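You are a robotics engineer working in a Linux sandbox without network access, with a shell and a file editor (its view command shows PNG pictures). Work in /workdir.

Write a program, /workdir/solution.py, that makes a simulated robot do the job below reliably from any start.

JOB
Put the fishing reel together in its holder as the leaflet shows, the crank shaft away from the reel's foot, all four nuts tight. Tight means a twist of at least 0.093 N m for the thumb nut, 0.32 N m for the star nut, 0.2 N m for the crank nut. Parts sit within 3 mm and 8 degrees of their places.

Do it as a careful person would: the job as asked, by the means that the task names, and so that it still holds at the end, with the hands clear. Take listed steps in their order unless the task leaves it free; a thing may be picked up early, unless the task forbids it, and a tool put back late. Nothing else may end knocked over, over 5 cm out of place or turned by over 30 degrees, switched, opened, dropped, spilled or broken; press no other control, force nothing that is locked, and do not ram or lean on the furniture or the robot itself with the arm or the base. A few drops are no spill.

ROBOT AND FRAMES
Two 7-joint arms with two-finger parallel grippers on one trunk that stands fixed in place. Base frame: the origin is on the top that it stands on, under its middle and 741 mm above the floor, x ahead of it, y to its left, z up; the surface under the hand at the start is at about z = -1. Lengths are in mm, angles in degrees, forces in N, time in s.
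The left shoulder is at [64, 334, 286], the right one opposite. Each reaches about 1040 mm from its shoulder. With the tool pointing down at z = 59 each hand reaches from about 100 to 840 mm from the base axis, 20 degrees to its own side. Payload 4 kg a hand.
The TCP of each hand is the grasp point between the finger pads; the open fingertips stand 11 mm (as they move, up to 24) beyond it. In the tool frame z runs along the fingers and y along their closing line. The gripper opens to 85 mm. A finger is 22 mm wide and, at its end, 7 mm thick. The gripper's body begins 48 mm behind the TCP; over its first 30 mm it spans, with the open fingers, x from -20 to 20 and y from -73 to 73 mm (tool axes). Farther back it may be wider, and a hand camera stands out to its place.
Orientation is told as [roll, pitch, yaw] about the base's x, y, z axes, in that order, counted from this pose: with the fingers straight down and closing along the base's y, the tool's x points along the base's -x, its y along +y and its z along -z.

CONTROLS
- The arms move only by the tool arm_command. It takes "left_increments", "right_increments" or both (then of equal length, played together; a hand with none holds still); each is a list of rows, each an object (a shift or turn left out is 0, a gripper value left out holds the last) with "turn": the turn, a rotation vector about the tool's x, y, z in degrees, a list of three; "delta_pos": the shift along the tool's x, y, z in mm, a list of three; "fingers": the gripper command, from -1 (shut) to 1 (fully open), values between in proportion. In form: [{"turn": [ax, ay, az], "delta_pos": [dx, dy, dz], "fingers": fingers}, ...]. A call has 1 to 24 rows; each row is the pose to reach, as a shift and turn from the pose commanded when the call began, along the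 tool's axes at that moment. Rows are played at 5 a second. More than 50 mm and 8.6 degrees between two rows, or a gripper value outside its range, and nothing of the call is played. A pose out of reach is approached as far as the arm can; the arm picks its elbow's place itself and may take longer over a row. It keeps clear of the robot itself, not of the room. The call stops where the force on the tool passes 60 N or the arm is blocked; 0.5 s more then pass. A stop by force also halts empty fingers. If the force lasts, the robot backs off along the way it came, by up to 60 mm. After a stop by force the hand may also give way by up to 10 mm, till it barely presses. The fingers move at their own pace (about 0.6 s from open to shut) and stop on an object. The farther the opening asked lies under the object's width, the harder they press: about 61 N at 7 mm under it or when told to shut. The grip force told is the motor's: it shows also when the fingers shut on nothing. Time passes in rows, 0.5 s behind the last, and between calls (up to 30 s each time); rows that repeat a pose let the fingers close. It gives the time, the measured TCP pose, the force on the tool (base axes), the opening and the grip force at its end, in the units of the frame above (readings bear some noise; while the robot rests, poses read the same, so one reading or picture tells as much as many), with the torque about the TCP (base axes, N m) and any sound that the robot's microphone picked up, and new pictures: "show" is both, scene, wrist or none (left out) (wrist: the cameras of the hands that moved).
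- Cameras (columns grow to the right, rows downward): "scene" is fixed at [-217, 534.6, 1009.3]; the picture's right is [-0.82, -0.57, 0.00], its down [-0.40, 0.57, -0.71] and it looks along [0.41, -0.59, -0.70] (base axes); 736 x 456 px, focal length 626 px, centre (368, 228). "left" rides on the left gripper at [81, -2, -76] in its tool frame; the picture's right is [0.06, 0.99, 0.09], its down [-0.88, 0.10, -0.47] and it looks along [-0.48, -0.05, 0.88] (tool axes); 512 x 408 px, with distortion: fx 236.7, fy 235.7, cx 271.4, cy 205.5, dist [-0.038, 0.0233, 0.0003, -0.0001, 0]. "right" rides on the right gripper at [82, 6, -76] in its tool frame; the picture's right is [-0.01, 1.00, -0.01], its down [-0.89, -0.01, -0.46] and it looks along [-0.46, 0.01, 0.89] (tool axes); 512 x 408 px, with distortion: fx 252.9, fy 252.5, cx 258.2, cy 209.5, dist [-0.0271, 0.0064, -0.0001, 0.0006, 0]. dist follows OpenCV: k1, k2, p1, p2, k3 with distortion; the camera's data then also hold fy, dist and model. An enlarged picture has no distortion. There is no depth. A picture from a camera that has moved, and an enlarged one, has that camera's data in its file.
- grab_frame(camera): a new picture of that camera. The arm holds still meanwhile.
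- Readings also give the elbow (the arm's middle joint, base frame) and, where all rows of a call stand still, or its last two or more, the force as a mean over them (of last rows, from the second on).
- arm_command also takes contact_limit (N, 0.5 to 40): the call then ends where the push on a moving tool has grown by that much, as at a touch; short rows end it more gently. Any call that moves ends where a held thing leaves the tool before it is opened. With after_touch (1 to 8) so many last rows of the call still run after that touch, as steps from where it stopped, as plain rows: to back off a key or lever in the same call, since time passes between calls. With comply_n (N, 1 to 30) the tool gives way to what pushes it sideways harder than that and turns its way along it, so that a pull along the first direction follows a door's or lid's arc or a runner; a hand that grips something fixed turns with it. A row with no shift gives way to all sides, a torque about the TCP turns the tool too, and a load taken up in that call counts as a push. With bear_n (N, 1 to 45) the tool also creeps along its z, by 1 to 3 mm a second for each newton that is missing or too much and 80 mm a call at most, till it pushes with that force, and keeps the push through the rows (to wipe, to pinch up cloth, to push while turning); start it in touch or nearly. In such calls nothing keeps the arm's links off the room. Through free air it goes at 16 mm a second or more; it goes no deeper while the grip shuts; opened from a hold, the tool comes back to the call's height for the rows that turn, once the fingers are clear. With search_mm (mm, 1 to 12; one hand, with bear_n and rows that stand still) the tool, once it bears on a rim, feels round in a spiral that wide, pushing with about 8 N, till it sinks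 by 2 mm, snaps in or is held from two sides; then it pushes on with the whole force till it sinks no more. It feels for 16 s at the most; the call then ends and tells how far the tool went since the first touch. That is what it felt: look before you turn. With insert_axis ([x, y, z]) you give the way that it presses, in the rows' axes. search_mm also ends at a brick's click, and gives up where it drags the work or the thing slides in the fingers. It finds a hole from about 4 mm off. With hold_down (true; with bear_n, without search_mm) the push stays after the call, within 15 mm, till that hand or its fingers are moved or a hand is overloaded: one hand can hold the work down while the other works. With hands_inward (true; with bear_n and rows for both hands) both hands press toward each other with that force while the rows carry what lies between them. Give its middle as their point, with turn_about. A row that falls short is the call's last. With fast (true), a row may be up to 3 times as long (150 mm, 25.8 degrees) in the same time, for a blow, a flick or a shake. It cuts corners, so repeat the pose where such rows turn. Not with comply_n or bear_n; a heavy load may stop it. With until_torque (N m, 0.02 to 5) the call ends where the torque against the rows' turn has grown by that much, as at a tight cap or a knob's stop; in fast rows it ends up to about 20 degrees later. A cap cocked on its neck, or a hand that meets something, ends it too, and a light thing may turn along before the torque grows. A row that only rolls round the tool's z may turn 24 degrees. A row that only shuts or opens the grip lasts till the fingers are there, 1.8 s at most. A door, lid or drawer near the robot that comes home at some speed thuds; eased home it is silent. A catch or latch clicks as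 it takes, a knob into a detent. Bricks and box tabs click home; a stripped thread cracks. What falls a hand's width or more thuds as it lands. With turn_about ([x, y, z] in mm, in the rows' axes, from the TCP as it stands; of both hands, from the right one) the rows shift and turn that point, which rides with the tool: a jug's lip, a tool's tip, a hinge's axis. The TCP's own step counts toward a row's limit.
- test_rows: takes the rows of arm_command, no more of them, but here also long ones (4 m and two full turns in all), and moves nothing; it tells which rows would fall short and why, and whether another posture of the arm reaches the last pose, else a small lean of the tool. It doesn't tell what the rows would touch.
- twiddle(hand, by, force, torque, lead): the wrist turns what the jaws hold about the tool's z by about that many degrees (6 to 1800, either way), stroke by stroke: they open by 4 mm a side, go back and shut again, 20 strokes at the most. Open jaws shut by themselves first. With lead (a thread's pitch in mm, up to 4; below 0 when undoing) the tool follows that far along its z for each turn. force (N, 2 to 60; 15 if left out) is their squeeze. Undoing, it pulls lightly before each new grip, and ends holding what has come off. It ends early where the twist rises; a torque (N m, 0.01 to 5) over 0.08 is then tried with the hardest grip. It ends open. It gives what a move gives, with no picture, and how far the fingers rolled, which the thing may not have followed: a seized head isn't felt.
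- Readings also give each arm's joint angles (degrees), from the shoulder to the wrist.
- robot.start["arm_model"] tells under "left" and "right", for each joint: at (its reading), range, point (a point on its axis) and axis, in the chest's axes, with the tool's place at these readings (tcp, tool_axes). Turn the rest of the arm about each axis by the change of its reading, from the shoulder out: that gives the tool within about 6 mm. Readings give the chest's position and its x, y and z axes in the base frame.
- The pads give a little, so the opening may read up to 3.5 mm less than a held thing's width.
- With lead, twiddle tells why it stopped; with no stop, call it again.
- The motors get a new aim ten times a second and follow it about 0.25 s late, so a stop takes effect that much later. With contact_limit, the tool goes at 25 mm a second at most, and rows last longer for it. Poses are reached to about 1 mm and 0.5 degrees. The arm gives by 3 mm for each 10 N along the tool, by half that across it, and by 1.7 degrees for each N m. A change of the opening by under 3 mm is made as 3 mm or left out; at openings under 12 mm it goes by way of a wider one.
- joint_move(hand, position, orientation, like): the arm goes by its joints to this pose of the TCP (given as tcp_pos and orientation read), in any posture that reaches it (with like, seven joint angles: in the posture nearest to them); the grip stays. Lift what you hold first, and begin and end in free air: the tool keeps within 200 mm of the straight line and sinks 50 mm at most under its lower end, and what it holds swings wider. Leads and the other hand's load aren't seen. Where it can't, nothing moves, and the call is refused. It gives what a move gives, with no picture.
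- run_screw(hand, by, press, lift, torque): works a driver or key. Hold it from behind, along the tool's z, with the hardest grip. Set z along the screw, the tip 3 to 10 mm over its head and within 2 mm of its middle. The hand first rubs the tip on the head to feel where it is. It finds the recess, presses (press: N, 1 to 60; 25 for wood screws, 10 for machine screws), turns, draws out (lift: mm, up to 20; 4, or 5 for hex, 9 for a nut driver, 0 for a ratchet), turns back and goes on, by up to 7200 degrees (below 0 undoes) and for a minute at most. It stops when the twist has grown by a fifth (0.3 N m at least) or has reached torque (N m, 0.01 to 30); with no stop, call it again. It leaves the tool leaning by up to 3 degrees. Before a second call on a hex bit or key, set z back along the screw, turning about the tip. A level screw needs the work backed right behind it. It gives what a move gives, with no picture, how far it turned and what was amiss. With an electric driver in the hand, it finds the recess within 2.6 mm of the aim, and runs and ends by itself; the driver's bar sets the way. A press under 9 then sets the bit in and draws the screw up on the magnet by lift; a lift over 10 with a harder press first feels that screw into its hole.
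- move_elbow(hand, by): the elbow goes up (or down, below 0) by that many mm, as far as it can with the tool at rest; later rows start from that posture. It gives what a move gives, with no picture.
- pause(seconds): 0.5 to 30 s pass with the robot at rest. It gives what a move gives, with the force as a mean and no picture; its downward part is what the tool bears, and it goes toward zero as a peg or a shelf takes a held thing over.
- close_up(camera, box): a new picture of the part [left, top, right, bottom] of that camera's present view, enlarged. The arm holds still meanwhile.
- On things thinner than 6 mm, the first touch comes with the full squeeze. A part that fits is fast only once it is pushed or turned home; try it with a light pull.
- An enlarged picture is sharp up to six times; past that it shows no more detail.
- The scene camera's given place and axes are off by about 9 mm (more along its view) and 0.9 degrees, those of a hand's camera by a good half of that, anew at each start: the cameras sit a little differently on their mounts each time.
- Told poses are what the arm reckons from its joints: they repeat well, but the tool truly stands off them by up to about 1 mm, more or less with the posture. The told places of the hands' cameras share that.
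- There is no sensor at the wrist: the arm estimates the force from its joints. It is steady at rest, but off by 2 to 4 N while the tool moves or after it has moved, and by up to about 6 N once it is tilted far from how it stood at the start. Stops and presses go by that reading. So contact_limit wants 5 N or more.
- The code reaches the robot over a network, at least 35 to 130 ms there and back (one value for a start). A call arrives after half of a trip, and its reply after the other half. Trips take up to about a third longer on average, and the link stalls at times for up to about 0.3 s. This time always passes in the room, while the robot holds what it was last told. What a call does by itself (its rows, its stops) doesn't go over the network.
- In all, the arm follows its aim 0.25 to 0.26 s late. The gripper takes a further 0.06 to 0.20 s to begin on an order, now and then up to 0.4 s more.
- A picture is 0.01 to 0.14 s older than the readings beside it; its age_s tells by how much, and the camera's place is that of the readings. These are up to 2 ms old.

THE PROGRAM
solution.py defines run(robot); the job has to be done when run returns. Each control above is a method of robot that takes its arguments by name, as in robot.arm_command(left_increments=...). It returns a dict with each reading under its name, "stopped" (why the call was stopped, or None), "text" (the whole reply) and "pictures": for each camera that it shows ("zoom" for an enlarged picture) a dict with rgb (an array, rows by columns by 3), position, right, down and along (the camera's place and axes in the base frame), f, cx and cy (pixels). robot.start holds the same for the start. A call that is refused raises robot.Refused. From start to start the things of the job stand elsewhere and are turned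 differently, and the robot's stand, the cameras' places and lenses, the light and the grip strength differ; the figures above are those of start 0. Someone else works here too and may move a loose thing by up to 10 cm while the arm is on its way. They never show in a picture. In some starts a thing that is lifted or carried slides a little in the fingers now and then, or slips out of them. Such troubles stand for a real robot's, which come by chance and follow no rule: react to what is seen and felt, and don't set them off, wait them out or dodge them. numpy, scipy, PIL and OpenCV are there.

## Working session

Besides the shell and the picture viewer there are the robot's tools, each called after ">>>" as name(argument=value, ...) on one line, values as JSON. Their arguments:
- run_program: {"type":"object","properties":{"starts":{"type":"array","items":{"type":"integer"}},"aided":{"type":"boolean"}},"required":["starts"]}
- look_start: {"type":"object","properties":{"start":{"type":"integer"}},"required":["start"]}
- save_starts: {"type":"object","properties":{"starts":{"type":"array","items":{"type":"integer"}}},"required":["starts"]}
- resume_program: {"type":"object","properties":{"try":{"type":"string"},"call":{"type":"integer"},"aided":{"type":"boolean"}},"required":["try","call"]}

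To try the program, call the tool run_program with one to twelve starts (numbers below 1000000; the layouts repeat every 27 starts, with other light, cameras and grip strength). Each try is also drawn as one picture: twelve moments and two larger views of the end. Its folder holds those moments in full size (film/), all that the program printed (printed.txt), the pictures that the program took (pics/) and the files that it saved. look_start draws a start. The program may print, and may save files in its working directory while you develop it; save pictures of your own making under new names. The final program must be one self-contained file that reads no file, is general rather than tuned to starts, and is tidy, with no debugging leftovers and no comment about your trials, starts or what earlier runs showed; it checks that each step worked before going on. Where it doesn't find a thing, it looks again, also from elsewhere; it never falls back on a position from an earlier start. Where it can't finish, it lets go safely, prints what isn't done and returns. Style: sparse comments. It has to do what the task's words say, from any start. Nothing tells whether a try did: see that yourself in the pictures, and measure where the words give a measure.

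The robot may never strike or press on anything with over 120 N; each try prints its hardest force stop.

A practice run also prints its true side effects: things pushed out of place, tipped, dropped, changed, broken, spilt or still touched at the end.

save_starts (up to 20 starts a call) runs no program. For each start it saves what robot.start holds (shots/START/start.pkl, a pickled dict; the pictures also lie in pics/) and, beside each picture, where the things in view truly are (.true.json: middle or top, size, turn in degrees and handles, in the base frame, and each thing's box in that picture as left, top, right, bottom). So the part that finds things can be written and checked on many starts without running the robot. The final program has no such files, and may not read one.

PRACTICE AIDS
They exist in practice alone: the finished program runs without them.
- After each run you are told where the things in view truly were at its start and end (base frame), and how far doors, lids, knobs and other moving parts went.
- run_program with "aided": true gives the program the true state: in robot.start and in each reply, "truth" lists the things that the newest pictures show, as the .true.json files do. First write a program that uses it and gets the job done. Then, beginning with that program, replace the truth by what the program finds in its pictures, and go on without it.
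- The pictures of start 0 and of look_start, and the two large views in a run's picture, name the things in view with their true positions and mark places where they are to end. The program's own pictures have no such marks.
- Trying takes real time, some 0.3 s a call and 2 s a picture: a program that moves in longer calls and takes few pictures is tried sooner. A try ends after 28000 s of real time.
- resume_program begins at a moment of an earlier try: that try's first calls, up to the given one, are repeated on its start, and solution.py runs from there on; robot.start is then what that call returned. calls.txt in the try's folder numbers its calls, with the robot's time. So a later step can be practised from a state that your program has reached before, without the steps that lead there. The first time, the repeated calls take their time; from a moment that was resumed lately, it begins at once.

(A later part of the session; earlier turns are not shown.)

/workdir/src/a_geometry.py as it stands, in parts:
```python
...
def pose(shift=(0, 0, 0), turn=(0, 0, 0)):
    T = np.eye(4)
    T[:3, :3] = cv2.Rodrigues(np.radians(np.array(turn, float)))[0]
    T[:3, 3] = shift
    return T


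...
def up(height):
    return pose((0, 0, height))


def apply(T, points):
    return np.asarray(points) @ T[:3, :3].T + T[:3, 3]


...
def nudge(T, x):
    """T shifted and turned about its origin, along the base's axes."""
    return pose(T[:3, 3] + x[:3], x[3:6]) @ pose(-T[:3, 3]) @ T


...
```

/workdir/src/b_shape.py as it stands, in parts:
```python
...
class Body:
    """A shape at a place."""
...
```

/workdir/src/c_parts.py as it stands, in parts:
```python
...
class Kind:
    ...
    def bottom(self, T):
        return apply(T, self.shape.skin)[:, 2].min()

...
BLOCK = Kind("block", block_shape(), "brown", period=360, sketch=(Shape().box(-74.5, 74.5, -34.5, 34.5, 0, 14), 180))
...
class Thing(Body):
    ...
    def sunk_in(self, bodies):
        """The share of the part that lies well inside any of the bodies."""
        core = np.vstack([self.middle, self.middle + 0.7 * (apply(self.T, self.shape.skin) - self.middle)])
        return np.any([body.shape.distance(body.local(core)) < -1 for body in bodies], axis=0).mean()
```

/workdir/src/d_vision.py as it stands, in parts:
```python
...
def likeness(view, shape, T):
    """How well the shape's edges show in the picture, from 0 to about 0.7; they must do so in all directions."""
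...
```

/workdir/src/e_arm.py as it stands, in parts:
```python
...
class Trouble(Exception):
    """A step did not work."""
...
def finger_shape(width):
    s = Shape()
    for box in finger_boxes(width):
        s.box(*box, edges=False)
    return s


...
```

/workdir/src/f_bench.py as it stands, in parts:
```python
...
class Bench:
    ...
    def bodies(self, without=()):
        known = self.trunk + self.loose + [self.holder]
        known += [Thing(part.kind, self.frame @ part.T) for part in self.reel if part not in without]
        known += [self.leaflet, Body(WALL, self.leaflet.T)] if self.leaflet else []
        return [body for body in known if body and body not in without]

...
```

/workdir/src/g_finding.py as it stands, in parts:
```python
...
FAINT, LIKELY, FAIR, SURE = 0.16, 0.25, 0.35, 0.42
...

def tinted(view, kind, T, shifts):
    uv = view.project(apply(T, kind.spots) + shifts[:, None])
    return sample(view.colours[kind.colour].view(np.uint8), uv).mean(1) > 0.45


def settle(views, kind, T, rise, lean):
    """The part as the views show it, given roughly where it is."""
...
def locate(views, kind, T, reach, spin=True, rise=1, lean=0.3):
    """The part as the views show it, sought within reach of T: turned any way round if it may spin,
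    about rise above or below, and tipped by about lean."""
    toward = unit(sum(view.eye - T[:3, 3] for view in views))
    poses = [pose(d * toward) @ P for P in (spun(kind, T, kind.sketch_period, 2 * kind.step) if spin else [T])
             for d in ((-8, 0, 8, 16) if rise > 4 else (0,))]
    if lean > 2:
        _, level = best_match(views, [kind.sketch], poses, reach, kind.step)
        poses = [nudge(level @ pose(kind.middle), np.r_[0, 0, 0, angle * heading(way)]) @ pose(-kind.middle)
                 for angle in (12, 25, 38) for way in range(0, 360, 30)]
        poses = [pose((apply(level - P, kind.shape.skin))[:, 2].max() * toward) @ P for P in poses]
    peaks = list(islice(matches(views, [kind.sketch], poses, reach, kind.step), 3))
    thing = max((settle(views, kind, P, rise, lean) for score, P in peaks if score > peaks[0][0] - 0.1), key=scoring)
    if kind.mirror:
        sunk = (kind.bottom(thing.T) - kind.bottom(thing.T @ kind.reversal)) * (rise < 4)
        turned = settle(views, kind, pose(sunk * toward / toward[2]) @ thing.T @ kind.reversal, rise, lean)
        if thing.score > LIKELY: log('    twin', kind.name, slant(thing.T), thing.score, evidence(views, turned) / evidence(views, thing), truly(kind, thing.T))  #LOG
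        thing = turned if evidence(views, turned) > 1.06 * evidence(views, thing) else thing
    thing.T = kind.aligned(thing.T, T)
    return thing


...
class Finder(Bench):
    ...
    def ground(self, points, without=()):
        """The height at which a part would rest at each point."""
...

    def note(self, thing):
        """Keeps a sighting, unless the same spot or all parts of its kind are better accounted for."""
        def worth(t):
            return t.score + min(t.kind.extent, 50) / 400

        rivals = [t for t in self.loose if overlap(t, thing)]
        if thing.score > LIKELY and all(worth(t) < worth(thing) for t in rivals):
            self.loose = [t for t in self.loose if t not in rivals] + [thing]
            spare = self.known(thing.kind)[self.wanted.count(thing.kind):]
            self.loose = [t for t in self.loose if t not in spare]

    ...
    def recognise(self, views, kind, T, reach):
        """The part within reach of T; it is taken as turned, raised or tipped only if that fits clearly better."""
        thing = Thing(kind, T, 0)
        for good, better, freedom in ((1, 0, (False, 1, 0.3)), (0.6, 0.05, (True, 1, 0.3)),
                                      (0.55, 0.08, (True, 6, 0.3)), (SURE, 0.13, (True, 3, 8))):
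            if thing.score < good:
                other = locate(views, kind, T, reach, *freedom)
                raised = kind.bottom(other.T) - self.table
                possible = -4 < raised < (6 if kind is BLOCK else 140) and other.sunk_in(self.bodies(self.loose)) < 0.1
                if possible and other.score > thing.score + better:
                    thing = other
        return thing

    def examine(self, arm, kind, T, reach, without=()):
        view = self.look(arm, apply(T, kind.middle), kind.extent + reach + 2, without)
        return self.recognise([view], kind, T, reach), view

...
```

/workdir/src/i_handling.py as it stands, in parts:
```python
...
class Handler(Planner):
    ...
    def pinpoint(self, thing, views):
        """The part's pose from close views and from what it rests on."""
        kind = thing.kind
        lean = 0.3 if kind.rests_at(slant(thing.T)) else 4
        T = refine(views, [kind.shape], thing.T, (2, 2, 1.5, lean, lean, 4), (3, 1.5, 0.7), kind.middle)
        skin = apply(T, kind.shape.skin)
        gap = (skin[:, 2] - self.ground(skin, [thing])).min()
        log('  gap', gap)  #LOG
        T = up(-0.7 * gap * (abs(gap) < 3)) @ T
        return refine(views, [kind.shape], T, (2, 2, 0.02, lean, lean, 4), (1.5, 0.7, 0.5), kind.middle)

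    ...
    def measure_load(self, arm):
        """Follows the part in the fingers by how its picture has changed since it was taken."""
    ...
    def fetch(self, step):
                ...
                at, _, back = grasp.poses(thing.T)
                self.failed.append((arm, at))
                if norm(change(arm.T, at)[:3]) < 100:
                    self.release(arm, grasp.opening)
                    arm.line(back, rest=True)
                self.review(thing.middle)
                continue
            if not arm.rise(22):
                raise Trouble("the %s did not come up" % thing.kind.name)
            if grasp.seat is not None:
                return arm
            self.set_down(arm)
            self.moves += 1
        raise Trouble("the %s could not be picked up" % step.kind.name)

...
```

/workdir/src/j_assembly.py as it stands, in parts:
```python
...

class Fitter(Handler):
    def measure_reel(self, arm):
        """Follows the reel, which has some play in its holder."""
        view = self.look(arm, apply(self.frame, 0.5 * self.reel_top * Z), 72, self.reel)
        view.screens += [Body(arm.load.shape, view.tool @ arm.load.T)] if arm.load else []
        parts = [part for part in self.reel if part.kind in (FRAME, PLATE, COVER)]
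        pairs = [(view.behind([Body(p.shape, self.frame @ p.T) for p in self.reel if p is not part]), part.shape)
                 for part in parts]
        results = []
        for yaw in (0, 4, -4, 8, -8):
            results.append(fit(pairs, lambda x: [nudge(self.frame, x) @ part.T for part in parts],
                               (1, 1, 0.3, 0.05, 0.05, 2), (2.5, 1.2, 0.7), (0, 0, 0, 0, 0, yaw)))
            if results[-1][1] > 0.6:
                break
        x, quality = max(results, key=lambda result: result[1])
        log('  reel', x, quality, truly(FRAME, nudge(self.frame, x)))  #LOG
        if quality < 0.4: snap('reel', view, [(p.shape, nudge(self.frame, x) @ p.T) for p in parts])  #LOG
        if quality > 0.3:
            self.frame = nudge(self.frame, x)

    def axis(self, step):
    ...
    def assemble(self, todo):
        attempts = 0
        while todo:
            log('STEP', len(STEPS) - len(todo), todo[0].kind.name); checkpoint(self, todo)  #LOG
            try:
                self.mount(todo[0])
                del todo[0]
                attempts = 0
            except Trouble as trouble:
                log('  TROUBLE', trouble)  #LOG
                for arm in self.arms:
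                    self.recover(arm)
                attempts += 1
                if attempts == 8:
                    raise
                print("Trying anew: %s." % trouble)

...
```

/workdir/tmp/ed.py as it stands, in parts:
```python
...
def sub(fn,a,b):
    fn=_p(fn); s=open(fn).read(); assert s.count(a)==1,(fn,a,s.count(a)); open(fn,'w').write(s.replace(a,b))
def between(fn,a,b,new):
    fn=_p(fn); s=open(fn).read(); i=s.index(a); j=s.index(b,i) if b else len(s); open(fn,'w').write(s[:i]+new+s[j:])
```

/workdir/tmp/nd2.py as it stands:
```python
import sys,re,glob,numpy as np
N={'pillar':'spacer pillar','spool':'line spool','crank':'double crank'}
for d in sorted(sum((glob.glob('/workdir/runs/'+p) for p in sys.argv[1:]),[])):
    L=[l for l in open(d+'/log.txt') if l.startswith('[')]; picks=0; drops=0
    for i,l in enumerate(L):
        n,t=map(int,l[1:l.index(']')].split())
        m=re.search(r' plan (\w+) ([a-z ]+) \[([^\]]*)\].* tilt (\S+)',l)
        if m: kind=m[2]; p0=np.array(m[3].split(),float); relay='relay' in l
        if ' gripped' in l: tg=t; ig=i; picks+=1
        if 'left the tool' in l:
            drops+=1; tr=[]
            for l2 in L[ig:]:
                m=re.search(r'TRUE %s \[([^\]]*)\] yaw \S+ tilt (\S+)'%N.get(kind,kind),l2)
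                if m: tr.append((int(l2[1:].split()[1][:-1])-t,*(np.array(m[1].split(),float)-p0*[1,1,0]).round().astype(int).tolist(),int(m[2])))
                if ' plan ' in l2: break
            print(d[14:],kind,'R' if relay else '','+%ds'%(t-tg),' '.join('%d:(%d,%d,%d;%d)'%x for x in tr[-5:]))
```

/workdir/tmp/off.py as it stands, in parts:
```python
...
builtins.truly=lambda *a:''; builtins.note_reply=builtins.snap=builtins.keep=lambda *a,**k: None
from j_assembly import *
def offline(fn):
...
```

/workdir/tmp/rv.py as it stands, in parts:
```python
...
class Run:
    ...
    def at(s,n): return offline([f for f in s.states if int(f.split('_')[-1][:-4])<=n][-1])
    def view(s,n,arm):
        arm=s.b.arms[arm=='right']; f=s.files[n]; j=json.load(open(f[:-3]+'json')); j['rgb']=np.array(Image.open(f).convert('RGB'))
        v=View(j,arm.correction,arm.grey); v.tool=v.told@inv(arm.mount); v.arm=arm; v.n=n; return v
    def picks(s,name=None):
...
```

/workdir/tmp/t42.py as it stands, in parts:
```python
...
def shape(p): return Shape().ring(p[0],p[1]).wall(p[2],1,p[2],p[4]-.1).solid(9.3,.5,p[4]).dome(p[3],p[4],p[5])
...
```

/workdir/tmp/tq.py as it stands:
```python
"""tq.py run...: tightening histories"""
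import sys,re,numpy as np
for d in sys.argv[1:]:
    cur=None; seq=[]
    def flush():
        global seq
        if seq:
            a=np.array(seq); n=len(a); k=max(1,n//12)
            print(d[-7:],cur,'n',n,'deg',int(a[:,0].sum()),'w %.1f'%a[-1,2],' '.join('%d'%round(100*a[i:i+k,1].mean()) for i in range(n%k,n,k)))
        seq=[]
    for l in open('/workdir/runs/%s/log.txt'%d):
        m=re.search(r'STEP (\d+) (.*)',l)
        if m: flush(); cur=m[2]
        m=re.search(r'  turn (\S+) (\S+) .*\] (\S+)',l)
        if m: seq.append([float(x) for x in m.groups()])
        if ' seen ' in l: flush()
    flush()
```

```bash
cd /workdir && grep -n "ground" src/*.py; cat tmp/ed.py; cat src/h_grasps.py
```

```text
src/g_finding.py:88:def suspects(view, kind, rest, cell, ground):
src/g_finding.py:91:    shifts[:, 2] = ground(cell + shifts) - cell[2]
src/g_finding.py:255:    def ground(self, points, without=()):
src/g_finding.py:300:        spot = pose(place * FLAT + self.ground(place[None])[0] * Z)
src/g_finding.py:342:            found = [suspects(wide if kind.radius > 25 else tile, kind, rest, cell, self.ground) for cell, tile in cells]
src/g_finding.py:392:        filled = (votes > 0) & (self.ground(points) < self.table + 5)
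src/i_handling.py:36:        gap = (skin[:, 2] - self.ground(skin, [thing])).min()
def _p(fn): return fn if '.' in fn else '/workdir/src/%s.py'%fn
def sub(fn,a,b):
    fn=_p(fn); s=open(fn).read(); assert s.count(a)==1,(fn,a,s.count(a)); open(fn,'w').write(s.replace(a,b))
def between(fn,a,b,new):
    fn=_p(fn); s=open(fn).read(); i=s.index(a); j=s.index(b,i) if b else len(s); open(fn,'w').write(s[:i]+new+s[j:])
from g_finding import *  #DEV


# ---------------------------------------------------------------- choosing a grasp

LEANS = (0, 12, -12, 22, -22, 33, -33, 45, -45, 56, -56)
BLOCKED = 100


@lru_cache(maxsize=2048)
def pad_place(kind, hold, spin, tilt, upward, later, aside):
    """Where the fingertips' end goes, so that the pads hold as much of the part as they can (or, with aside,
    hold it near one of their edges) and stay off the bench, now and when the part is tipped by later.
    The axes are the part's, turned by spin."""
    ends = lattice(24, 0.8, b=Z) + hold.middle[2, 3] * Z
    across, sideways, along = ry(tilt)[:3, :3].T
    axis = np.linspace(hold.z0, hold.z1, 24)[:, None] * Z - ends[:, None]
    worth = np.sqrt(np.minimum(12.5 - abs(axis @ across), 15 - abs(axis @ along - 15)).clip(0)).sum(1)
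    ends, worth = ends[worth > 6], worth[worth > 6]
    own = pose((*hold.axle, 0)) @ rz(spin)
    skin = apply(inv(own), kind.shape.skin)
    for vertical, wanted, weight in ((np.array(upward), 1.6, 1e3), (ry(later)[2, :3], 1.6, 0.17)):
        lowest = ends @ vertical - 11 * abs(across @ vertical) - (hold.width / 2 + 12) * abs(vertical[1])
        worth *= (1 - weight * ((skin @ vertical).min() + wanted - lowest).clip(0)).clip(0)
    for x, side, z in product((-11, 0, 11), (-1, 1), (0, 12)):
        rim = ends + x * across + side * (hold.width / 2 + 3) * sideways + z * along
        worth *= kind.shape.distance(apply(own, rim)) > 1.8
    bias = np.exp(aside * ends @ np.cross(sideways, upward) / 10)
    return ends[np.argmax(worth * bias)] if worth.max() > 1 else None


class Grasp:
    """A way to hold a part: spun about its axis and tilted about the fingers' closing line. It serves
    to fit the part, turned like seat, or without a seat to put it down tipped by later; toll is the cost of that."""

    def __init__(self, arm, thing, hold, spin, toll, seat=None, tilt=0, later=0, aside=0):
        self.arm, self.thing, self.hold, self.spin, self.toll, self.seat = arm, thing, hold, spin, toll, seat
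        self.tilt, self.later, self.aside = tilt, later, aside
        self.opening, self.cost = hold.width + 14, np.inf
        upward = (thing.T @ rz(spin))[2, :3]
        if abs(tilt) < 10 and not aside and hold is thing.kind.holds[0] and upward[2] > 0.999:
            end = hold.lowest(tilt) * Z
        else:
            end = pad_place(thing.kind, hold, round(spin) % (thing.kind.period or 1), round(tilt),
                            tuple(upward.round(2)), round(later), round(aside, 1))
        self.possible = end is not None
        if self.possible:
            self.tool = pose((*hold.axle, 0)) @ rz(spin) @ tool(end, 0, tilt) @ up(-tip(hold.width))

    def poses(self, T):
        """The tool at the part, just clear of it and well back from it."""
        at = T @ self.tool
        nearest = apply(inv(self.tool), self.thing.shape.skin)[:, 2].min()
        over = at @ up(max(nearest - tip(self.opening) - 7, -40))
        return [at, over, over @ up(-60)]

    def laid(self):
        """The part as it is put down, with its middle over the origin."""
        return self.thing.kind.resting(ry(self.later) @ rz(-self.spin))


class Planner(Finder):
    def __init__(self, robot, wanted):
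        super().__init__(robot, wanted)
        self.failed, self.margin, self.able, self.moves = [], MARGIN, self.arms, 0

    def awkwardness(self, arm, poses, width, bodies):
        """A cost for working at these poses, from the joints' ends and the nearness of other things."""
        strain = max(map(arm.strain, poses))
        if strain > 0.97:
            return np.inf
        balls = arm.balls(poses, width, margin=self.margin)
        if (balls[:, 2] - 1.2 * balls[:, 3]).min() < self.table - 1.5:
            return np.inf
        clear = gaps(balls, bodies + [Body(SHOULDER, pose(self.other(arm).shoulder))], 30)
        changes = [change(T, poses[0]) for a, T in self.failed if a is arm]
        repeats = sum(1.5 + 2.5 * (norm(x) < 25) for x in changes if norm(x[:3]) < 25)
        cost = 8 * np.exp(-clear[clear < 30] / 5).sum() + 3 * max(2 - clear.min(), 0) + 2 * strain ** 4 + repeats
        behind_mast = arm.side * bearing(arm.wrist(poses[0])) < -100
        return cost + 20 * behind_mast + BLOCKED * (clear.min() < 0.3)

    def rate(self, grasp):
        if not grasp.possible:
            return np.inf
        arm, thing, narrow = grasp.arm, grasp.thing, grasp.hold.width + 7
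        poses, bodies = grasp.poses(thing.T), self.obstacles([thing])
        cost = self.awkwardness(arm, poses, grasp.opening, bodies)
        if 2 < cost < 3 * BLOCKED:
            cost, grasp.opening = min((cost, grasp.opening), (1 + self.awkwardness(arm, poses, narrow, bodies), narrow))
        if cost > 2 * BLOCKED or gaps(arm.balls(poses[:2], narrow), [thing])[0] < 0:
            return np.inf
        hidden = not in_sight(arm.camera(poses[1])[:3, 3], thing.middle[None], bodies)[0]
        parked = arm.T[2, 3] > LOOKOUT + 20
        cost += (180 - slant(poses[0])) / 20 + abs(arm.coordinates(poses[0])[6]) / 300
        return cost + grasp.toll + 2 * abs(grasp.aside) + 2 * hidden + 0.4 * parked

    def ranked(self, grasps, limit=BLOCKED):
        for grasp in grasps:
            grasp.cost = self.rate(grasp)
        return sorted((grasp for grasp in grasps if grasp.cost < limit), key=attrgetter("cost"))

    def eased(self, g):
        """The least awkward of many slight changes to a grasp."""
        spinning = 6 * (len(g.hold.spins) > 6)
        for spin, tilt, aside in np.random.default_rng(0).normal(size=(90, 3)) * [spinning, 2.5, 0.7]:
            varied = Grasp(g.arm, g.thing, g.hold, g.spin + spin, g.toll, None, g.tilt + tilt, g.later,
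                           np.clip(g.aside + aside, -4, 4))
            g = (self.ranked([varied], g.cost) or [g])[0]
        return g

    def working_pose(self, step, yaw, height, tilt=0):
        hold = step.kind.holds[0]
        end = np.add((*step.at, height), (*hold.axle, hold.lowest(tilt)))
        return self.frame @ tool(end, yaw, tilt) @ up(-tip(hold.width))

    def mounting_cost(self, arm, step, yaw, tilt=0):
        """The cost of fitting the part with the camera facing along yaw, in the frame's axes."""
        poses = [self.working_pose(step, yaw, height, tilt) for height in (step.seat, self.reel_top + 15)]
        doubtful = [thing for thing in self.loose if thing.score < FAIR and self.on_reel(thing)]
        cost = self.awkwardness(arm, poses, step.opening, self.obstacles(doubtful + self.reel * bool(step.twist)))
        top = apply(self.frame, [(*step.at, step.seat + step.kind.height)])
        eye = arm.camera(poses[0])[:3, 3]
        hidden = not in_sight(eye, top + 12 * unit(eye - top), self.bodies())[0]
        turn = arm.coordinates(poses[0])[6]
        return cost + 1.5 * hidden + (abs(turn - STROKE) / 30 if step.twist else abs(turn) / 300)

    def direct(self, thing, step):
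        """Grasps that also serve for fitting the part, each with the seat that suits it."""
        hold, period = thing.kind.holds[0], (not step.twist and thing.kind.period) or 15
        for tilts in ((0,), (-9, 0, 9)):
            costs = {(arm, tilt, k): self.mounting_cost(arm, step, 15 * k, tilt)
                     for arm, tilt, k in product(self.arms, tilts, range(24))}
            least = min(costs.values())
            if least < 20 or step.twist:
                break
        self.able = {arm for (arm, _, _), cost in costs.items() if cost <= least + 4}
        grasps, yaws = [], step.yaw + np.arange(0, 359, period)
        for arm, tilt, spin in product(self.arms, tilts, hold.spins):
            cost, yaw = min((costs[arm, tilt, round((yaw + spin) / 15) % 24], yaw) for yaw in yaws)
            grasps.append(Grasp(arm, thing, hold, spin, cost - min(20, least), rz(yaw), tilt))
        return self.ranked(grasps) if slant(thing.T) < 40 else []

    def righting(self, thing, asides=(0,)):
        """Grasps by which the part can be put down again, the cheaper the nearer to upright that leaves it."""
        kind, grasps, tipped = thing.kind, [], slant(thing.T)
        for hold in kind.holds:
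            level = bearing(thing.T[2]) + np.array([0, 180])
            spins = level if 4 < tipped < 176 and len(hold.spins) > 6 else hold.spins
            for spin, lean in product(spins, LEANS):
                upward = (thing.T @ rz(spin))[2, :3]
                now = bearing([upward[2], -upward[0]])
                stages = [(sign * angle, 4 * rank) for rank, angle in enumerate(kind.stages) for sign in {1, -1 if rank else 1}
                          if angle < tipped - 15 or not rank]
                for later, cost in stages + [(now, 12 + 8 * self.moves)] * int(tipped > 40):
                    tilt = wrap(lean - now)
                    if abs(upward[1]) < 0.4 and abs(wrap(later + tilt)) < 67:
                        cost += abs(wrap(later + tilt)) / 20 + 2 * (hold is not kind.holds[0])
                        grasps += [Grasp(arm, thing, hold, spin, cost, None, tilt, later, aside)
                                   for arm, aside in product(self.arms, asides)]
        return grasps

    def open_spots(self, radius, without=()):
        """Bare places on the bench near the reel, with a cost for each, the handiest first."""
        centre = self.frame[:3, 3] * FLAT + self.table * Z
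        spots = centre + lattice(480, 20)
        spots = spots[(norm(spots, axis=1) > 170) & (abs(self.leaflet.local(spots)[:, :2] + (0, 350)) < (520, 180)).all(1)]
        room = np.min([body.shape.distance(body.local(spots + 8 * Z)) for body in self.obstacles(without)], axis=0) - radius
        reach = np.min([abs(norm((spots - arm.shoulder)[:, :2], axis=1) - 500) for arm in self.able], axis=0)
        cost = norm(spots - centre, axis=1) / 100 + np.interp(reach, (100, 160, 175), (0, 1, 15)) + 6 * np.exp(-room / 25)
        patches = spots[:, None] + lattice(radius + 15, (radius + 15) / 4)
        bare = np.zeros(len(spots), bool)
        for view in self.overviews:
            uv = view.project(patches)
            bare |= (view.inside(uv) & sample(view.colours["grey"].view(np.uint8), uv)).mean(1) > 0.97
        chosen = []
        for cost, spot in sorted(zip((cost + 5 * ~bare)[room > 20], spots[room > 20]), key=first):
            if all(norm(spot - other) > 35 for _, other in chosen):
                chosen.append((cost, spot))
        return chosen[:90]

    def resting_places(self, grasp, held, spots, count=1):
        """The best costs and poses at which to put down a part that the hand holds like this."""
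        thing, places, bodies = grasp.thing, [], self.obstacles([grasp.thing])
        for (cost, spot), yaw in product(spots, range(0, 360, 30)):
            way = norm(spot - thing.middle)
            cost += way / 150 + 8 * (abs(abs(grasp.later) - slant(thing.T)) < 5 and way < 70)
            limit = places[-1][0] if len(places) == count else BLOCKED
            if cost + 1 < limit:
                place = pose(spot) @ rz(yaw) @ grasp.laid()
                poses = [up(height) @ place @ inv(held) for height in (5, 45, 100)]
                cost += self.awkwardness(grasp.arm, poses, grasp.hold.width + 20, bodies)
                if cost < limit:
                    places = sorted(places + [(cost, place)], key=first)[:count]
        return places

    def resting_place(self, grasp, held):
        """Where to put the part down; one that will still lie is put where it is easy to right."""
        def in_all(option):
            following = self.ranked([g for g in self.righting(Thing(kind, option[1])) if g.toll < 12])
            return option[0] + (following[0].cost if following else BLOCKED)

        kind, lying = grasp.thing.kind, abs(grasp.later) > 80
        spots = self.open_spots(kind.extent if grasp.later else kind.radius)
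        places = self.resting_places(grasp, held, spots[::3], 90)[::3] if lying else []
        places += self.resting_places(grasp, held, spots)
        if not places:
            raise Trouble("no room to put down the " + kind.name)
        return min(places, key=in_all if lying else first)[1]

    def relay(self, thing):
        """The best grasp for moving the part to a handier place or pose."""
        kind, best, tried = thing.kind, None, set()
        ends = [thing.T] + [thing.T @ kind.reversal] * int(kind.reversible and slant(thing.T) > 60)
        spots = self.open_spots(kind.extent if slant(thing.T) > 40 else kind.radius, [thing])
        self.loose.remove(thing)
        grasps = [grasp for T in ends for grasp in self.righting(Thing(kind, T), (0, 1, -1))]
        for grasp in self.ranked(grasps, 2 * BLOCKED):
            sort = grasp.arm, grasp.hold, round(grasp.tilt / 6), round(grasp.later / 6)
            if sort not in tried and len(tried) < 12 and (not best or grasp.cost + 2 < best.cost):
                tried.add(sort)
                grasp = self.eased(grasp) if grasp.cost > grasp.toll + 7 else grasp
                if grasp.cost < BLOCKED:
                    places = self.resting_places(grasp, inv(grasp.tool), spots)
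                    grasp.cost += places[0][0] + 8 * (abs(grasp.later) > 80) if places else BLOCKED
                best = grasp if grasp.cost < (best.cost if best else BLOCKED) else best
        self.loose.append(thing)
        if best:
            thing.T, best.thing = best.thing.T, thing
        return [best] if best else []

    def clearing(self, thing):
        """A grasp for moving the neighbour that most keeps the hand from the part."""
        others = [t for t in self.loose if t is not thing and t.kind.holds]
        self.loose = [t for t in self.loose if t not in others]
        wished = self.relay(thing)
        self.loose += others
        for grasp in wished:
            clear = gaps(grasp.arm.balls(grasp.poses(thing.T), grasp.opening), others)
            for gap, other in sorted(zip(clear, others), key=first):
                grasps = self.relay(other) if gap < 3 else []
                if grasps:
                    return grasps
        return []

    def plan(self, step):
        """A grasp for fitting the part or, failing that, for first moving it or a neighbour that is in the way."""
        def price(grasp):
            stacked = slant(grasp.thing.T) < 5 and grasp.thing.T[2, 3] > self.table + 8
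            return grasp.cost - 3 * stacked + (3 + 4 * self.moves) * (grasp.seat is None)

        things = self.known(step.kind)
        things = [t for t in things if t.score > SURE] or things[:1]
        things = list(filter(self.on_reel, things)) or things
        for self.margin in (MARGIN, MARGIN / 4):
            grasps = [grasp for thing in things for grasp in self.direct(thing, step)]
            if min(map(price, grasps), default=np.inf) > 9:
                grasps += [grasp for thing in things for grasp in self.relay(thing)]
            grasps = grasps or self.clearing(things[0])
            if grasps:
                return min(grasps, key=price)
        for thing in things:
            thing.certain = False
        raise Trouble("the %s cannot be gripped where it is" % step.kind.name)
```

```bash
cd /workdir/tmp && cat > e1.py <<'E'
from ed import *
sub('g_finding','''def tinted(view''','''def lowered(views, T, drop):
    """T taken down by drop along the line of sight."""
    toward = sum(view.eye - T[:3, 3] for view in views)
    return pose(-drop * toward / toward[2]) @ T


def tinted(view''')
sub('g_finding','''settle(views, kind, pose(sunk * toward / toward[2]) @ thing.T @ kind.reversal, rise, lean)''','''settle(views, kind, lowered(views, thing.T, drop) @ kind.reversal, rise, lean)''')
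sub('g_finding','''sunk = (kind.bottom(thing.T) - kind.bottom(thing.T @ kind.reversal)) * (rise < 4)''','''drop = (kind.bottom(thing.T @ kind.reversal) - kind.bottom(thing.T)) * (rise < 4)''')
sub('g_finding','ground(cell + shifts) - cell[2]','ground(cell + shifts, kind) - cell[2]')
sub('g_finding','''    def ground(self, points, without=()):
        """The height at which a part would rest at each point."""
        heights = [np.full(len(points), self.table)]
        for body in self.bodies(without):''','''    def ground(self, points, kind=None):
        """The height at which a part of this kind would rest at each point."""
        heights = [np.full(len(points), self.table)]
        for body in self.bodies([t for t in self.loose if t.kind is kind or t.score < SURE]):''')
sub('g_finding','''    def note(self, thing):''','''    def gap(self, kind, T):
        """How far a part at T hangs over the ground."""
        skin = apply(T, kind.shape.skin)
        return (skin[:, 2] - self.ground(skin, kind)).min()

    def note(self, thing):''')
between('g_finding','''        thing = Thing(kind, T, 0)
        for good, better''','''    def examine(''','''        def bettered(margin, start, *freedom):
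            other = locate(views, kind, start, reach, *freedom)
            raised = kind.bottom(other.T) - self.table
            possible = -4 < raised < (6 if kind is BLOCK else 140) and other.sunk_in(self.bodies(self.loose)) < 0.1
            return other if possible and other.score > thing.score + margin else thing

        thing = Thing(kind, T, 0)
        for good, margin, freedom in ((1, 0, (False, 1, 0.3)), (0.6, 0.05, (True, 1, 0.3)),
                                      (0.55, 0.08, (True, 6, 0.3)), (SURE, 0.13, (True, 3, 8))):
            if thing.score < good:
                thing = bettered(margin, T, *freedom)
        gap = self.gap(kind, thing.T)
        return bettered(0.02, lowered(views, thing.T, gap), False) if gap > 2 and thing.score > FAINT else thing

''')
sub('g_finding','self.ground(place[None])[0]','self.ground(place[None], kind)[0]')
sub('i_handling','''        skin = apply(T, kind.shape.skin)
        gap = (skin[:, 2] - self.ground(skin, [thing])).min()
''','''        gap = self.gap(kind, T)
''')
sub('i_handling','''                raise Trouble("the %s did not come up" % thing.kind.name)
''','''                raise Trouble("the %s did not come up" % thing.kind.name)
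            self.measure_load(arm)
''')
E
python3 e1.py; cat > t73.py <<'E'
from rv import *
import sys
builtins.log=lambda *a:None
for run,n0,name in (('031_start90',409,'bridge plate'),('031_start97',480,'small gear'),('027_start69',347,'pillar'),('030_start79',294,'pillar'),('026_start42',350,'pillar'),('031_start97',394,'spool')):
    R=Run(run); b=R.at(n0)
    p=[p for p in R.picks(name) if 'over' in p and p['over'].n==n0][0]
    thing=min([t for t in b.loose if t.kind is p['kind']],key=lambda t:norm(t.middle-p['middle']))
    v=p['hover']; v.screens=[Body(finger_shape(45),v.tool)]+b.bodies([thing])
    s=b.recognise([v],thing.kind,thing.T,14)
    print(run,name,'was',thing.middle,round(thing.score,2),'gap',b.gap(thing.kind,thing.T).round(1),'now',s.middle,round(s.score,2),b.gap(s.kind,s.T).round(1))
    o=p['over']; o.screens=[Body(finger_shape(p['opening']),o.tool)]+b.bodies([thing])
    thing.T=s.T; T=b.pinpoint(thing,[v,o]); print('    ',apply(T,thing.kind.middle),b.gap(s.kind,T).round(1),round(likeness(o,thing.shape,T),2))
E
python3 t73.py; grep -n "small gear" ../runs/031_start97/log.txt | grep -v "surveyed\|stand" | head -5 | cut -c1-170;  awk -F'[][ ]' '$2>=476 && $2<=485' ../runs/031_start97/log.txt | cut -c1-170
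```

```text
031_start90 bridge plate was [379.24 344.74  47.18] 0.44 gap 23.7 now [380.31 344.25  23.13] 0.73 -0.5
     [380.41 344.24  23.54] -0.1 0.72
031_start97 small gear was [ 181.28 -368.55   -3.15] 0.62 gap 0.1 now [ 179.63 -368.44   -3.3 ] 0.6 -0.1
     [ 179.39 -368.48   -0.19] 3.0 0.51
027_start69 pillar was [ 457.66 -319.23   18.43] 0.51 gap 0.5 now [ 459.63 -319.89   32.62] 0.64 14.7
     [ 459.45 -319.9    32.02] 14.1 0.71
030_start79 pillar was [365.44 103.02  16.8 ] 0.62 gap 2.3 now [363.89 102.1   21.69] 0.62 7.2
     [364.83 100.42  26.46] 12.0 0.68
026_start42 pillar was [ 459.39 -319.12   17.69] 0.49 gap 0.3 now [ 459.8  -320.39   30.24] 0.63 12.9
     [ 460.47 -320.12   31.98] 14.6 0.66
031_start97 spool was [364.6  -46.68  27.2 ] 0.64 gap -14.6 now [365.74 -48.22  29.06] 0.61 -12.7
     [365.89 -48.17  29.71] -12.1 0.6
75:[173 197]     suspect small gear 0 0.553858 0.62 [ 181.28 -368.55   -3.15]
264:[454 583] STEP 5 small gear
265:[454 583]  plan left small gear [ 181.28 -368.55   -3.15] slant 0.01 spin 30 tilt 22.0 later 0 open 27 cost 8.69 relay
288:[490 636]       TRUE small gear [ 224. -365.  141.] yaw -37.0 tilt 7 was []
290:[491 638]       TRUE small gear [ 196. -347.  104.] yaw -34.0 tilt 14 was [[224.0, -365.0, 141.0]]
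[478 620]   hover 0.6 [-1.66  0.11 -0.15 -0.08  0.07 -0.26]
[480 624]   gap 3.02
[480 624]   over 0.51 [-0.25 -0.05  3.11 -0.07  0.04 -0.02] z 3.04 | true [ 0.6  0.5 -2.8] yaw -10 tilt 0
[485 629]   gripped 12.4 0.43 [ 0.59  0.25  0.12 -0.26  0.27  0.33] bias [-2.08 -0.14  2.39  0.09 -0.06 -0.08] at [-7.72  0.27 20.64]
```

```bash
cd /workdir/tmp && cat > e2.py <<'E'
from ed import *
sub('i_handling','T = up(-0.7 * gap * (abs(gap) < 3)) @ T','T = lowered(views, T, 0.7 * gap * (abs(gap) < 4))')
sub('j_assembly','''class Fitter(Handler):
''','''class Fitter(Handler):
    reel_missed = 0

''')
sub('j_assembly','''        if quality > 0.3:
            self.frame = nudge(self.frame, x)
''','''        self.reel_missed = self.reel_missed + 1 if quality < 0.2 else 0
        if quality > 0.3:
            self.frame = nudge(self.frame, x)
''')
sub('j_assembly','''                attempts += 1
                if attempts == 8:''','''                if self.reel_missed > 5:
                    raise Trouble("the reel frame is no longer seen in its place") from trouble
                attempts += 1
                if attempts == 8:''')
E
python3 e2.py; python3 t73.py; cat ../src/e_arm.py
```

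```text
031_start90 bridge plate was [379.24 344.74  47.18] 0.44 gap 23.7 now [380.31 344.25  23.13] 0.73 -0.5
     [380.41 344.24  23.54] -0.1 0.72
031_start97 small gear was [ 181.28 -368.55   -3.15] 0.62 gap 0.1 now [ 179.63 -368.44   -3.3 ] 0.6 -0.1
     [ 179.9  -368.12   -2.3 ] 0.9 0.55
027_start69 pillar was [ 457.66 -319.23   18.43] 0.51 gap 0.5 now [ 459.63 -319.89   32.62] 0.64 14.7
     [ 459.45 -319.9    32.02] 14.1 0.71
030_start79 pillar was [365.44 103.02  16.8 ] 0.62 gap 2.3 now [363.89 102.1   21.69] 0.62 7.2
     [364.83 100.42  26.46] 12.0 0.68
026_start42 pillar was [ 459.39 -319.12   17.69] 0.49 gap 0.3 now [ 459.8  -320.39   30.24] 0.63 12.9
     [ 460.47 -320.12   31.98] 14.6 0.66
031_start97 spool was [364.6  -46.68  27.2 ] 0.64 gap -14.6 now [365.74 -48.22  29.06] 0.61 -12.7
     [365.89 -48.17  29.71] -12.1 0.6
from d_vision import *  #DEV


# ---------------------------------------------------------------- the arms

UPPER_ARM, FOREARM, HAND = 421, 314, 309
OPEN = 85
STROKE = 120
MARGIN = 0.035
GRIPPER = Shape().box(-58, 108, -75, 75, -165, 24)


class Trouble(Exception):
    """A step did not work."""


def tip(width):
    """How far the fingertips stand beyond the TCP at this opening."""
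    return np.sqrt(57.15 ** 2 - (width / 2 - 5.5) ** 2) - 32.9


def finger_boxes(width):
    end, near = tip(width), width / 2
    finger = ((11, 0, 6.6, -37.4, 0), (8, 6, 14, -45, -6), (19, 0, 31, -60, -39), (19, 0, min(44, 73 - near), -72, -55))
    return [(-x, x, *sorted((side * (near + y0), side * (near + y1))), end + z0, end + z1)
            for x, y0, y1, z0, z1 in finger for side in (1, -1)] + [(-20, 20, -73, 73, -100, -48)]


@lru_cache(maxsize=64)
def finger_shape(width):
    s = Shape()
    for box in finger_boxes(width):
        s.box(*box, edges=False)
    return s


@lru_cache(maxsize=64)
def hand_balls(width):
    """The hand as balls in the tool's frame."""
    balls = [(0, 0, z, 40) for z in range(-135, -HAND, -35)] + [(0, 0, -HAND, 50)]
    for box in finger_boxes(width) + [(-56, -30, -17, 17, -121, -77), (33, 78, -46, 46, -164, -139)]:
        spans = np.reshape(box, (3, 2))
        r = np.diff(spans).min() / 2
        inner = [np.linspace(a + r, b - r, int((b - a - 2 * r) / (1.7 * r) + 1.9)) for a, b in spans]
        balls += [*product(*inner, [r]), *product(*spans, [0])]
    return np.array(balls)


def link(a, b, radius):
    return Body(Shape().solid(radius, -radius, norm(b - a) + radius), pose(a, swing(Z, unit(b - a + 0.01))))


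def between(A, B, step):
    """The way from A to B, in rows that the arm takes."""
    move = change(A, B)
    rolls = norm(move[:3]) + norm(np.cross(move[3:], A[:3, 2])) < 1e-4
    count = int(max(norm(move[:3]) / step, norm(move[3:]) / (23.8 if rolls else 8.4))) + 1
    return [nudge(A, move * k / count) for k in range(1, count)] + [B]


class Arm:
    def __init__(self, robot, name):
        self.robot, self.name = robot, name
        self.side = 1 if name == "left" else -1
        start = robot.start
        self.shoulder = start["chest position"] + start["arm_model"][name]["point"][0] * FLAT
        self.read(start)
        self.aim = self.T
        self.lens = robot.grab_frame(camera=name)["pictures"][name]
        self.mount = inv(self.T) @ camera_pose(self.lens)
        self.correction = np.eye(4)
        self.grey = np.median(self.lens["rgb"][:250], axis=(0, 1))
        self.load = self.load_seen = self.grasp = None
        self.sag = 0

    def read(self, reply):
        turn = Rotation.from_euler("xyz", reply[self.name + "_orientation"], degrees=True)
        self.T = pose(reply[self.name + "_tcp_pos"], turn.as_rotvec(degrees=True)) @ DOWN
        self.force = np.array(reply[self.name + "_wrist_force"])
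        self.twist = reply[self.name + "_torque"][2]
        self.elbow = np.array(reply[self.name + "_elbow"])
        self.joints = np.array(reply[self.name + "_joint angles"])
        self.width = reply[self.name + "_width"]
        self.stopped = reply["stopped"]
        note_reply(self, reply)  #LOG
        return reply

    def wrist(self, T):
        return T[:3, 3] - HAND * T[:3, 2] - self.shoulder

    def posture(self, T):
        """The joint angles at T with the elbow straight up."""
        wrist = self.wrist(T)
        span, azimuth = norm(wrist), bearing(wrist)
        bend = np.arccos(np.clip((span ** 2 - UPPER_ARM ** 2 - FOREARM ** 2) / (2 * UPPER_ARM * FOREARM), -1, 1))
        lean, bend = np.degrees([np.arccos(wrist[2] / span) - np.arcsin(FOREARM * np.sin(bend) / span), bend])
        rest = (rz(azimuth) @ ry(lean + bend)).T @ T
        return np.array([-self.side * azimuth, lean, 0, bend, self.side * bearing(rest[:, 2]), slant(rest),
                         -self.side * bearing(rest[2])])

    def raised_elbow(self, T):
        lean = np.radians(self.posture(T)[1])
        return UPPER_ARM * (np.sin(lean) * unit(self.wrist(T) * FLAT) + np.cos(lean) * Z)

    def strain(self, T):
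        """How near the joints come to their ends at T, from 0 (nowhere) to 1 (out of reach) and more."""
        ends = abs(self.posture(T)[[0, 4, 5, 6]] - [0, 0, 64, 0]) / [160, 100, 50, 165]
        return max(*ends, abs(norm(self.wrist(T)) - 491) / 240)

    def reach(self, T, joints):
        """Goes to T by the joints; False if the robot will not."""
        angles = Rotation.from_matrix((T @ DOWN)[:3, :3]).as_euler("xyz", degrees=True)
        before = self.joints, _STATE['t']  #LOG
        try:
            self.read(self.robot.joint_move(hand=self.name, position=T[:3, 3].tolist(), orientation=angles.tolist(),
                                            like=joints.tolist()))
        except self.robot.Refused:
            log('      REFUSED', self.name, self.joints, joints, T[:3, 3])  #LOG
            return False
        log('      hop', self.name, abs(self.joints - before[0]).max(), _STATE['t'] - before[1], abs(self.joints - joints).max(), norm(change(T, self.T)))  #LOG
        self.aim = self.T
        return True

    def straighten(self):
        """Raises the elbow, which swings out as the tool turns, in steps that leave the tool where it is."""
        T = self.aim
        for remaining in range(int(abs(self.joints[2]) / 28), 0, -1):
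            if not self.reach(T, self.joints + (self.posture(T) - self.joints) / (remaining + 0.2)) or self.stopped:
                return

    def hop(self, poses):
        """As many of the poses as lie on one straight move of the joints."""
        joints = (np.array([self.posture(T) for T in poses]) - self.posture(self.aim)) * [1, 1, 1, 1, 1, 0.7, 0.25]
        for count in range(2, len(poses) + 1):
            direction = unit(joints[count - 1])
            if norm(joints[:count] - np.outer(joints[:count] @ direction, direction), axis=1).max() > 0.8:
                return poses[:count - 1]
        return poses

    def holds(self):
        return bool(self.load) and self.width > self.grasp.hold.width - 4.5

    def coordinates(self, T):
        """Azimuth and radius of the wrist, height of the TCP, and the tool's lean and yaw against the arm."""
        wrist = self.wrist(T)
        local = rz(-bearing(wrist)) @ T
        lean = swing(-Z, local[:3, 2])
        yaw = wrap(bearing((pose(turn=-lean) @ local)[:, 0]))
        return np.r_[bearing(wrist), norm(wrist[:2]), T[2, 3], lean, yaw]

    def placed(self, c):
        """The pose with these coordinates, its radius kept within reach."""
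        T = rz(c[0]) @ pose(turn=c[3:6]) @ rz(c[6] + 180) @ DOWN
        rise = c[2] - HAND * T[2, 2] - self.shoulder[2]
        radius = np.clip(c[1], *np.sqrt((np.array([258, 724]) ** 2 - rise ** 2).clip(0)))
        T[:3, 3] = self.shoulder + radius * heading(c[0]) + rise * Z + HAND * T[:3, 2]
        return T

    def path(self, stops, step):
        poses = []
        for a, b in zip(stops, stops[1:]):
            probe = [self.placed(c) for c in np.linspace(a, b, 9)]
            moves = np.array([change(A, B) for A, B in zip(probe, probe[1:])])
            count = 8 * max(norm(moves[:, :3], axis=1).max() / step, norm(moves[:, 3:], axis=1).max() / 8.2)
            poses += [self.placed(c) for c in np.linspace(a, b, int(count + 0.99) + 1)[1:]]
        return poses

    def balls(self, poses, width, load=None, margin=MARGIN):
        """The arm, its hand and the load at each of the poses, with a margin that grows away from the fingertips."""
        hand = np.vstack([hand_balls(width), [*apply(self.mount @ self.correction, -16 * Z), 22]])
        hand[:, 3] += 0.5 + margin * (tip(width) - hand[:, 2])
        if load:
            hand = np.vstack([hand, np.insert(apply(load.T, load.shape.skin), 3, 0, axis=1)])
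        balls = []
        for T in poses:
            elbow = self.raised_elbow(T)
            limbs = self.shoulder + np.r_[np.linspace(self.wrist(T), elbow, 6)[1:], np.linspace(elbow / 2, elbow, 4)]
            balls += [np.c_[apply(T, hand[:, :3]), hand[:, 3]], np.insert(limbs, 3, 56, axis=1)]
        return np.vstack(balls)

    def links(self, T=None):
        """The arm as bodies, as it stands or as it would stand at T."""
        T, elbow = (self.T, self.elbow) if T is None else (T, self.shoulder + self.raised_elbow(T))
        wrist, palm = apply(T, -HAND * Z), apply(T, -110 * Z)
        return [link(self.shoulder, elbow, 62), link(elbow, wrist, 58), link(wrist, palm, 48), Body(GRIPPER, T)]

    def play(self, poses, width=None, step=48, **options):
        """Goes through the poses; False if the arm was stopped or fell short."""
        poses = [T for A, B in zip([self.aim] + poses, poses) for T in between(A, B, step)]
        for i in range(0, len(poses), 24):
            rows = []
            for T in poses[i:i + 24]:
                move = inv(self.aim) @ T
                rows.append({"delta_pos": move[:3, 3].tolist(), "turn": turn_of(move).tolist()})
                if width is not None:
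                    rows[-1]["fingers"] = float(np.clip(2 * width / OPEN - 1, -1, 1))
            reply = self.read(self.robot.arm_command(**{self.name + "_increments": rows}, **options))
            if self.stopped or "out of reach" in reply["text"]:
                self.aim = self.T
                return False
            self.aim = T
        return True

    def line(self, goal, step=12, width=None, rest=False, **options):
        arrived = self.play((1 + 2 * rest) * [goal], width, step, **options)
        if arrived and rest:
            self.aim = nudge(self.aim, 0.4 * change(self.aim, self.T))
        return arrived

    def roll(self, angle, step=23.5, **options):
        count = int(abs(angle) / step) + 1
        return self.play([self.aim @ rz(angle * (k + 1) / count) for k in range(count)], **options)

    def feel(self, goal, step):
        """Goes toward the goal till the tool touches something; True if it did."""
        return not self.line(goal, step, contact_limit=8)

    def rise(self, height):
        return self.line(up(height) @ self.aim, 10, rest=True)

    def grip(self, width):
        self.play(2 * [self.aim], width)

    def camera(self, T):
        return T @ self.mount @ self.correction

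    def pixels(self, T, points):
        local = apply(inv(self.camera(T)), points)
        return [self.lens["cx"], self.lens["cy"]] + self.lens["f"] * local[..., :2] / np.maximum(local[..., 2:], 20)

    def enlarge(self, u=0, v=0, half=np.inf):
        rows, columns = self.lens["rgb"].shape[:2]
        half = int(np.clip(half, rows / 12, rows / 2))
        wide = int(half * columns / rows)
        u, v = int(np.clip(u, wide, columns - wide)), int(np.clip(v, half, rows - half))
        reply = self.robot.close_up(camera=self.name, box=[u - wide, v - half, u + wide, v + half])
        view = View(reply["pictures"]["zoom"], self.correction, self.grey)
        view.arm, view.tool = self, view.told @ inv(self.mount)
        view.screens.append(Body(finger_shape(self.width), view.tool))
        return view

    def look(self, point, radius):
        depth = max(apply(inv(self.camera(self.T)), point)[2], 20)
        return self.enlarge(*self.pixels(self.T, point), self.lens["f"] * radius / depth)
```

```bash
cd /workdir && for s in 103 97 84 91 95 100 105; do python3 tmp/st.py 031_start$s | cut -c1-200; done; python3 tmp/tq.py 031_start{103,97,84,91,95,100,105} | cut -c1-170; python3 tmp/nd2.py "031*" | cut -c1-200 | tail -12
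```

```text
031_start103 
031_start97 10 thumb nut@793 313s: L0>0 R0 !nut_has_moved^ study(.44>.52 0=0) R0
031_start84 11 star nut@784 287s: R0 slip !on_its_way^^^^^^^ study(.55>.53 0=180) R0
12 crank@999 51s: R0 retry17.99
031_start91 7 drag collar@475 96s: R0 !collar_has_moved^ study(.48>.51 0=0) R0
031_start95 
031_start100 4 bridge plate@366 62s: L0 retry21.11
031_start105 3 spool@423 154s: L0>0^ study(.61>.61 0=0) R0
4 bridge plate@521 142s: L0>0 R0 retry22.02
tart103 thumb nut n 30 deg 270 w 18.0 8 4 4 3 15 10 18 28 32 16 18 32 25 12 26
tart103 thumb nut n 24 deg 309 w 17.6 -12 -6 -4 1 5 3 -4 2 14 15 15 13
tart103 star nut n 19 deg 200 w 41.6 -3 -5 -5 6 -7 -7 9 6 -3 -3 6 35 55 57 72 70 77 81 100
tart103 crank nut n 23 deg 231 w 19.6 -5 7 10 7 9 1 -2 11 -1 12 7 26 42 35 39 31 31 16 47 39 30 29 14
start97 thumb nut n 19 deg 197 w 17.1 1 -3 7 4 5 -3 8 3 3 5 11 9 37 28 35 28 25 40 45
start97 thumb nut n 22 deg 276 w 17.7 -26 1 -10 -17 -8 -17 -12 -8 -32 -2 7 7 1 -2 -8 11 14 1 35 20 43 55
start97 star nut n 18 deg 203 w 41.2 -10 -12 -12 6 -4 -4 -8 -15 -21 10 8 14 56 46 67 82 89 72
start97 crank nut n 17 deg 201 w 19.2 4 0 -3 11 3 2 -2 3 -1 7 4 17 30 29 49 46 58
start84 thumb nut n 28 deg 258 w 17.6 0 -3 11 6 0 1 15 31 19 28 31 26 17 48
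start84 thumb nut n 26 deg 281 w 17.6 -9 -4 2 6 7 7 15 7 8 26 30 21 43
start84 star nut n 18 deg 202 w 41.8 -16 -7 -5 0 -9 -8 2 -2 -19 -13 10 31 59 45 63 74 98 95
start84 crank nut n 20 deg 219 w 19.4 -5 -5 2 6 -4 3 -1 -6 6 0 4 21 26 33 21 28 49 50 45 58
start91 thumb nut n 19 deg 217 w 17.7 4 -15 -2 -5 -5 -6 -1 3 -12 -5 -14 -5 19 20 15 28 35 38 44
start91 thumb nut n 28 deg 294 w 18.0 -12 -3 -6 -3 4 0 17 10 18 14 24 26 30 44
start91 star nut n 20 deg 200 w 42.0 -1 1 -20 5 -4 -2 12 -14 -5 -8 17 32 59 82 76 63 63 60 81 104
start91 crank nut n 17 deg 194 w 19.2 -10 15 15 2 17 30 5 4 10 2 -4 8 29 34 42 59 57
start95 thumb nut n 16 deg 204 w 17.6 -3 4 -3 -5 3 5 -1 -5 -5 -3 -4 7 -6 23 60 37
start95 thumb nut n 17 deg 203 w 17.2 17 16 2 8 2 6 3 6 4 1 8 6 22 7 42 24 50
start95 star nut n 17 deg 196 w 41.6 3 11 -7 17 9 -7 -4 5 -3 -15 0 44 48 53 71 88 105
start95 crank nut n 18 deg 201 w 19.6 14 6 -2 15 12 -11 -4 23 -7 3 12 9 12 46 47 40 52 59
tart100 thumb nut n 19 deg 188 w 17.6 9 11 9 17 9 -1 1 -2 17 7 12 18 24 29 33 21 39 42 49
tart100 thumb nut n 27 deg 319 w 17.6 -8 2 -3 4 4 0 16 14 16 20 12 18 12
tart100 star nut n 16 deg 195 w 41.7 -6 -12 -6 -8 -6 10 1 -8 10 -7 -1 15 43 83 83 79
tart100 crank nut n 36 deg 287 w 19.1 3 5 3 18 33 45 39 30 33 38 38 22
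tart105 thumb nut n 20 deg 200 w 17.1 4 3 17 -1 10 9 3 1 -14 4 15 8 19 34 26 33 31 35 36 46
tart105 thumb nut n 28 deg 290 w 17.1 -6 -12 -8 9 0 6 11 16 17 21 32 22 24 43
tart105 star nut n 18 deg 196 w 41.6 -7 -10 3 4 0 2 -1 -4 -9 4 8 33 49 74 68 74 80 96
tart105 crank nut n 17 deg 204 w 19.2 -1 -5 -2 -10 0 -1 -2 -4 1 -7 3 18 24 40 32 55 68
031_start84 star nut  +13s -5:(-3,-1,126;0) -3:(-13,-192,2;179)
```

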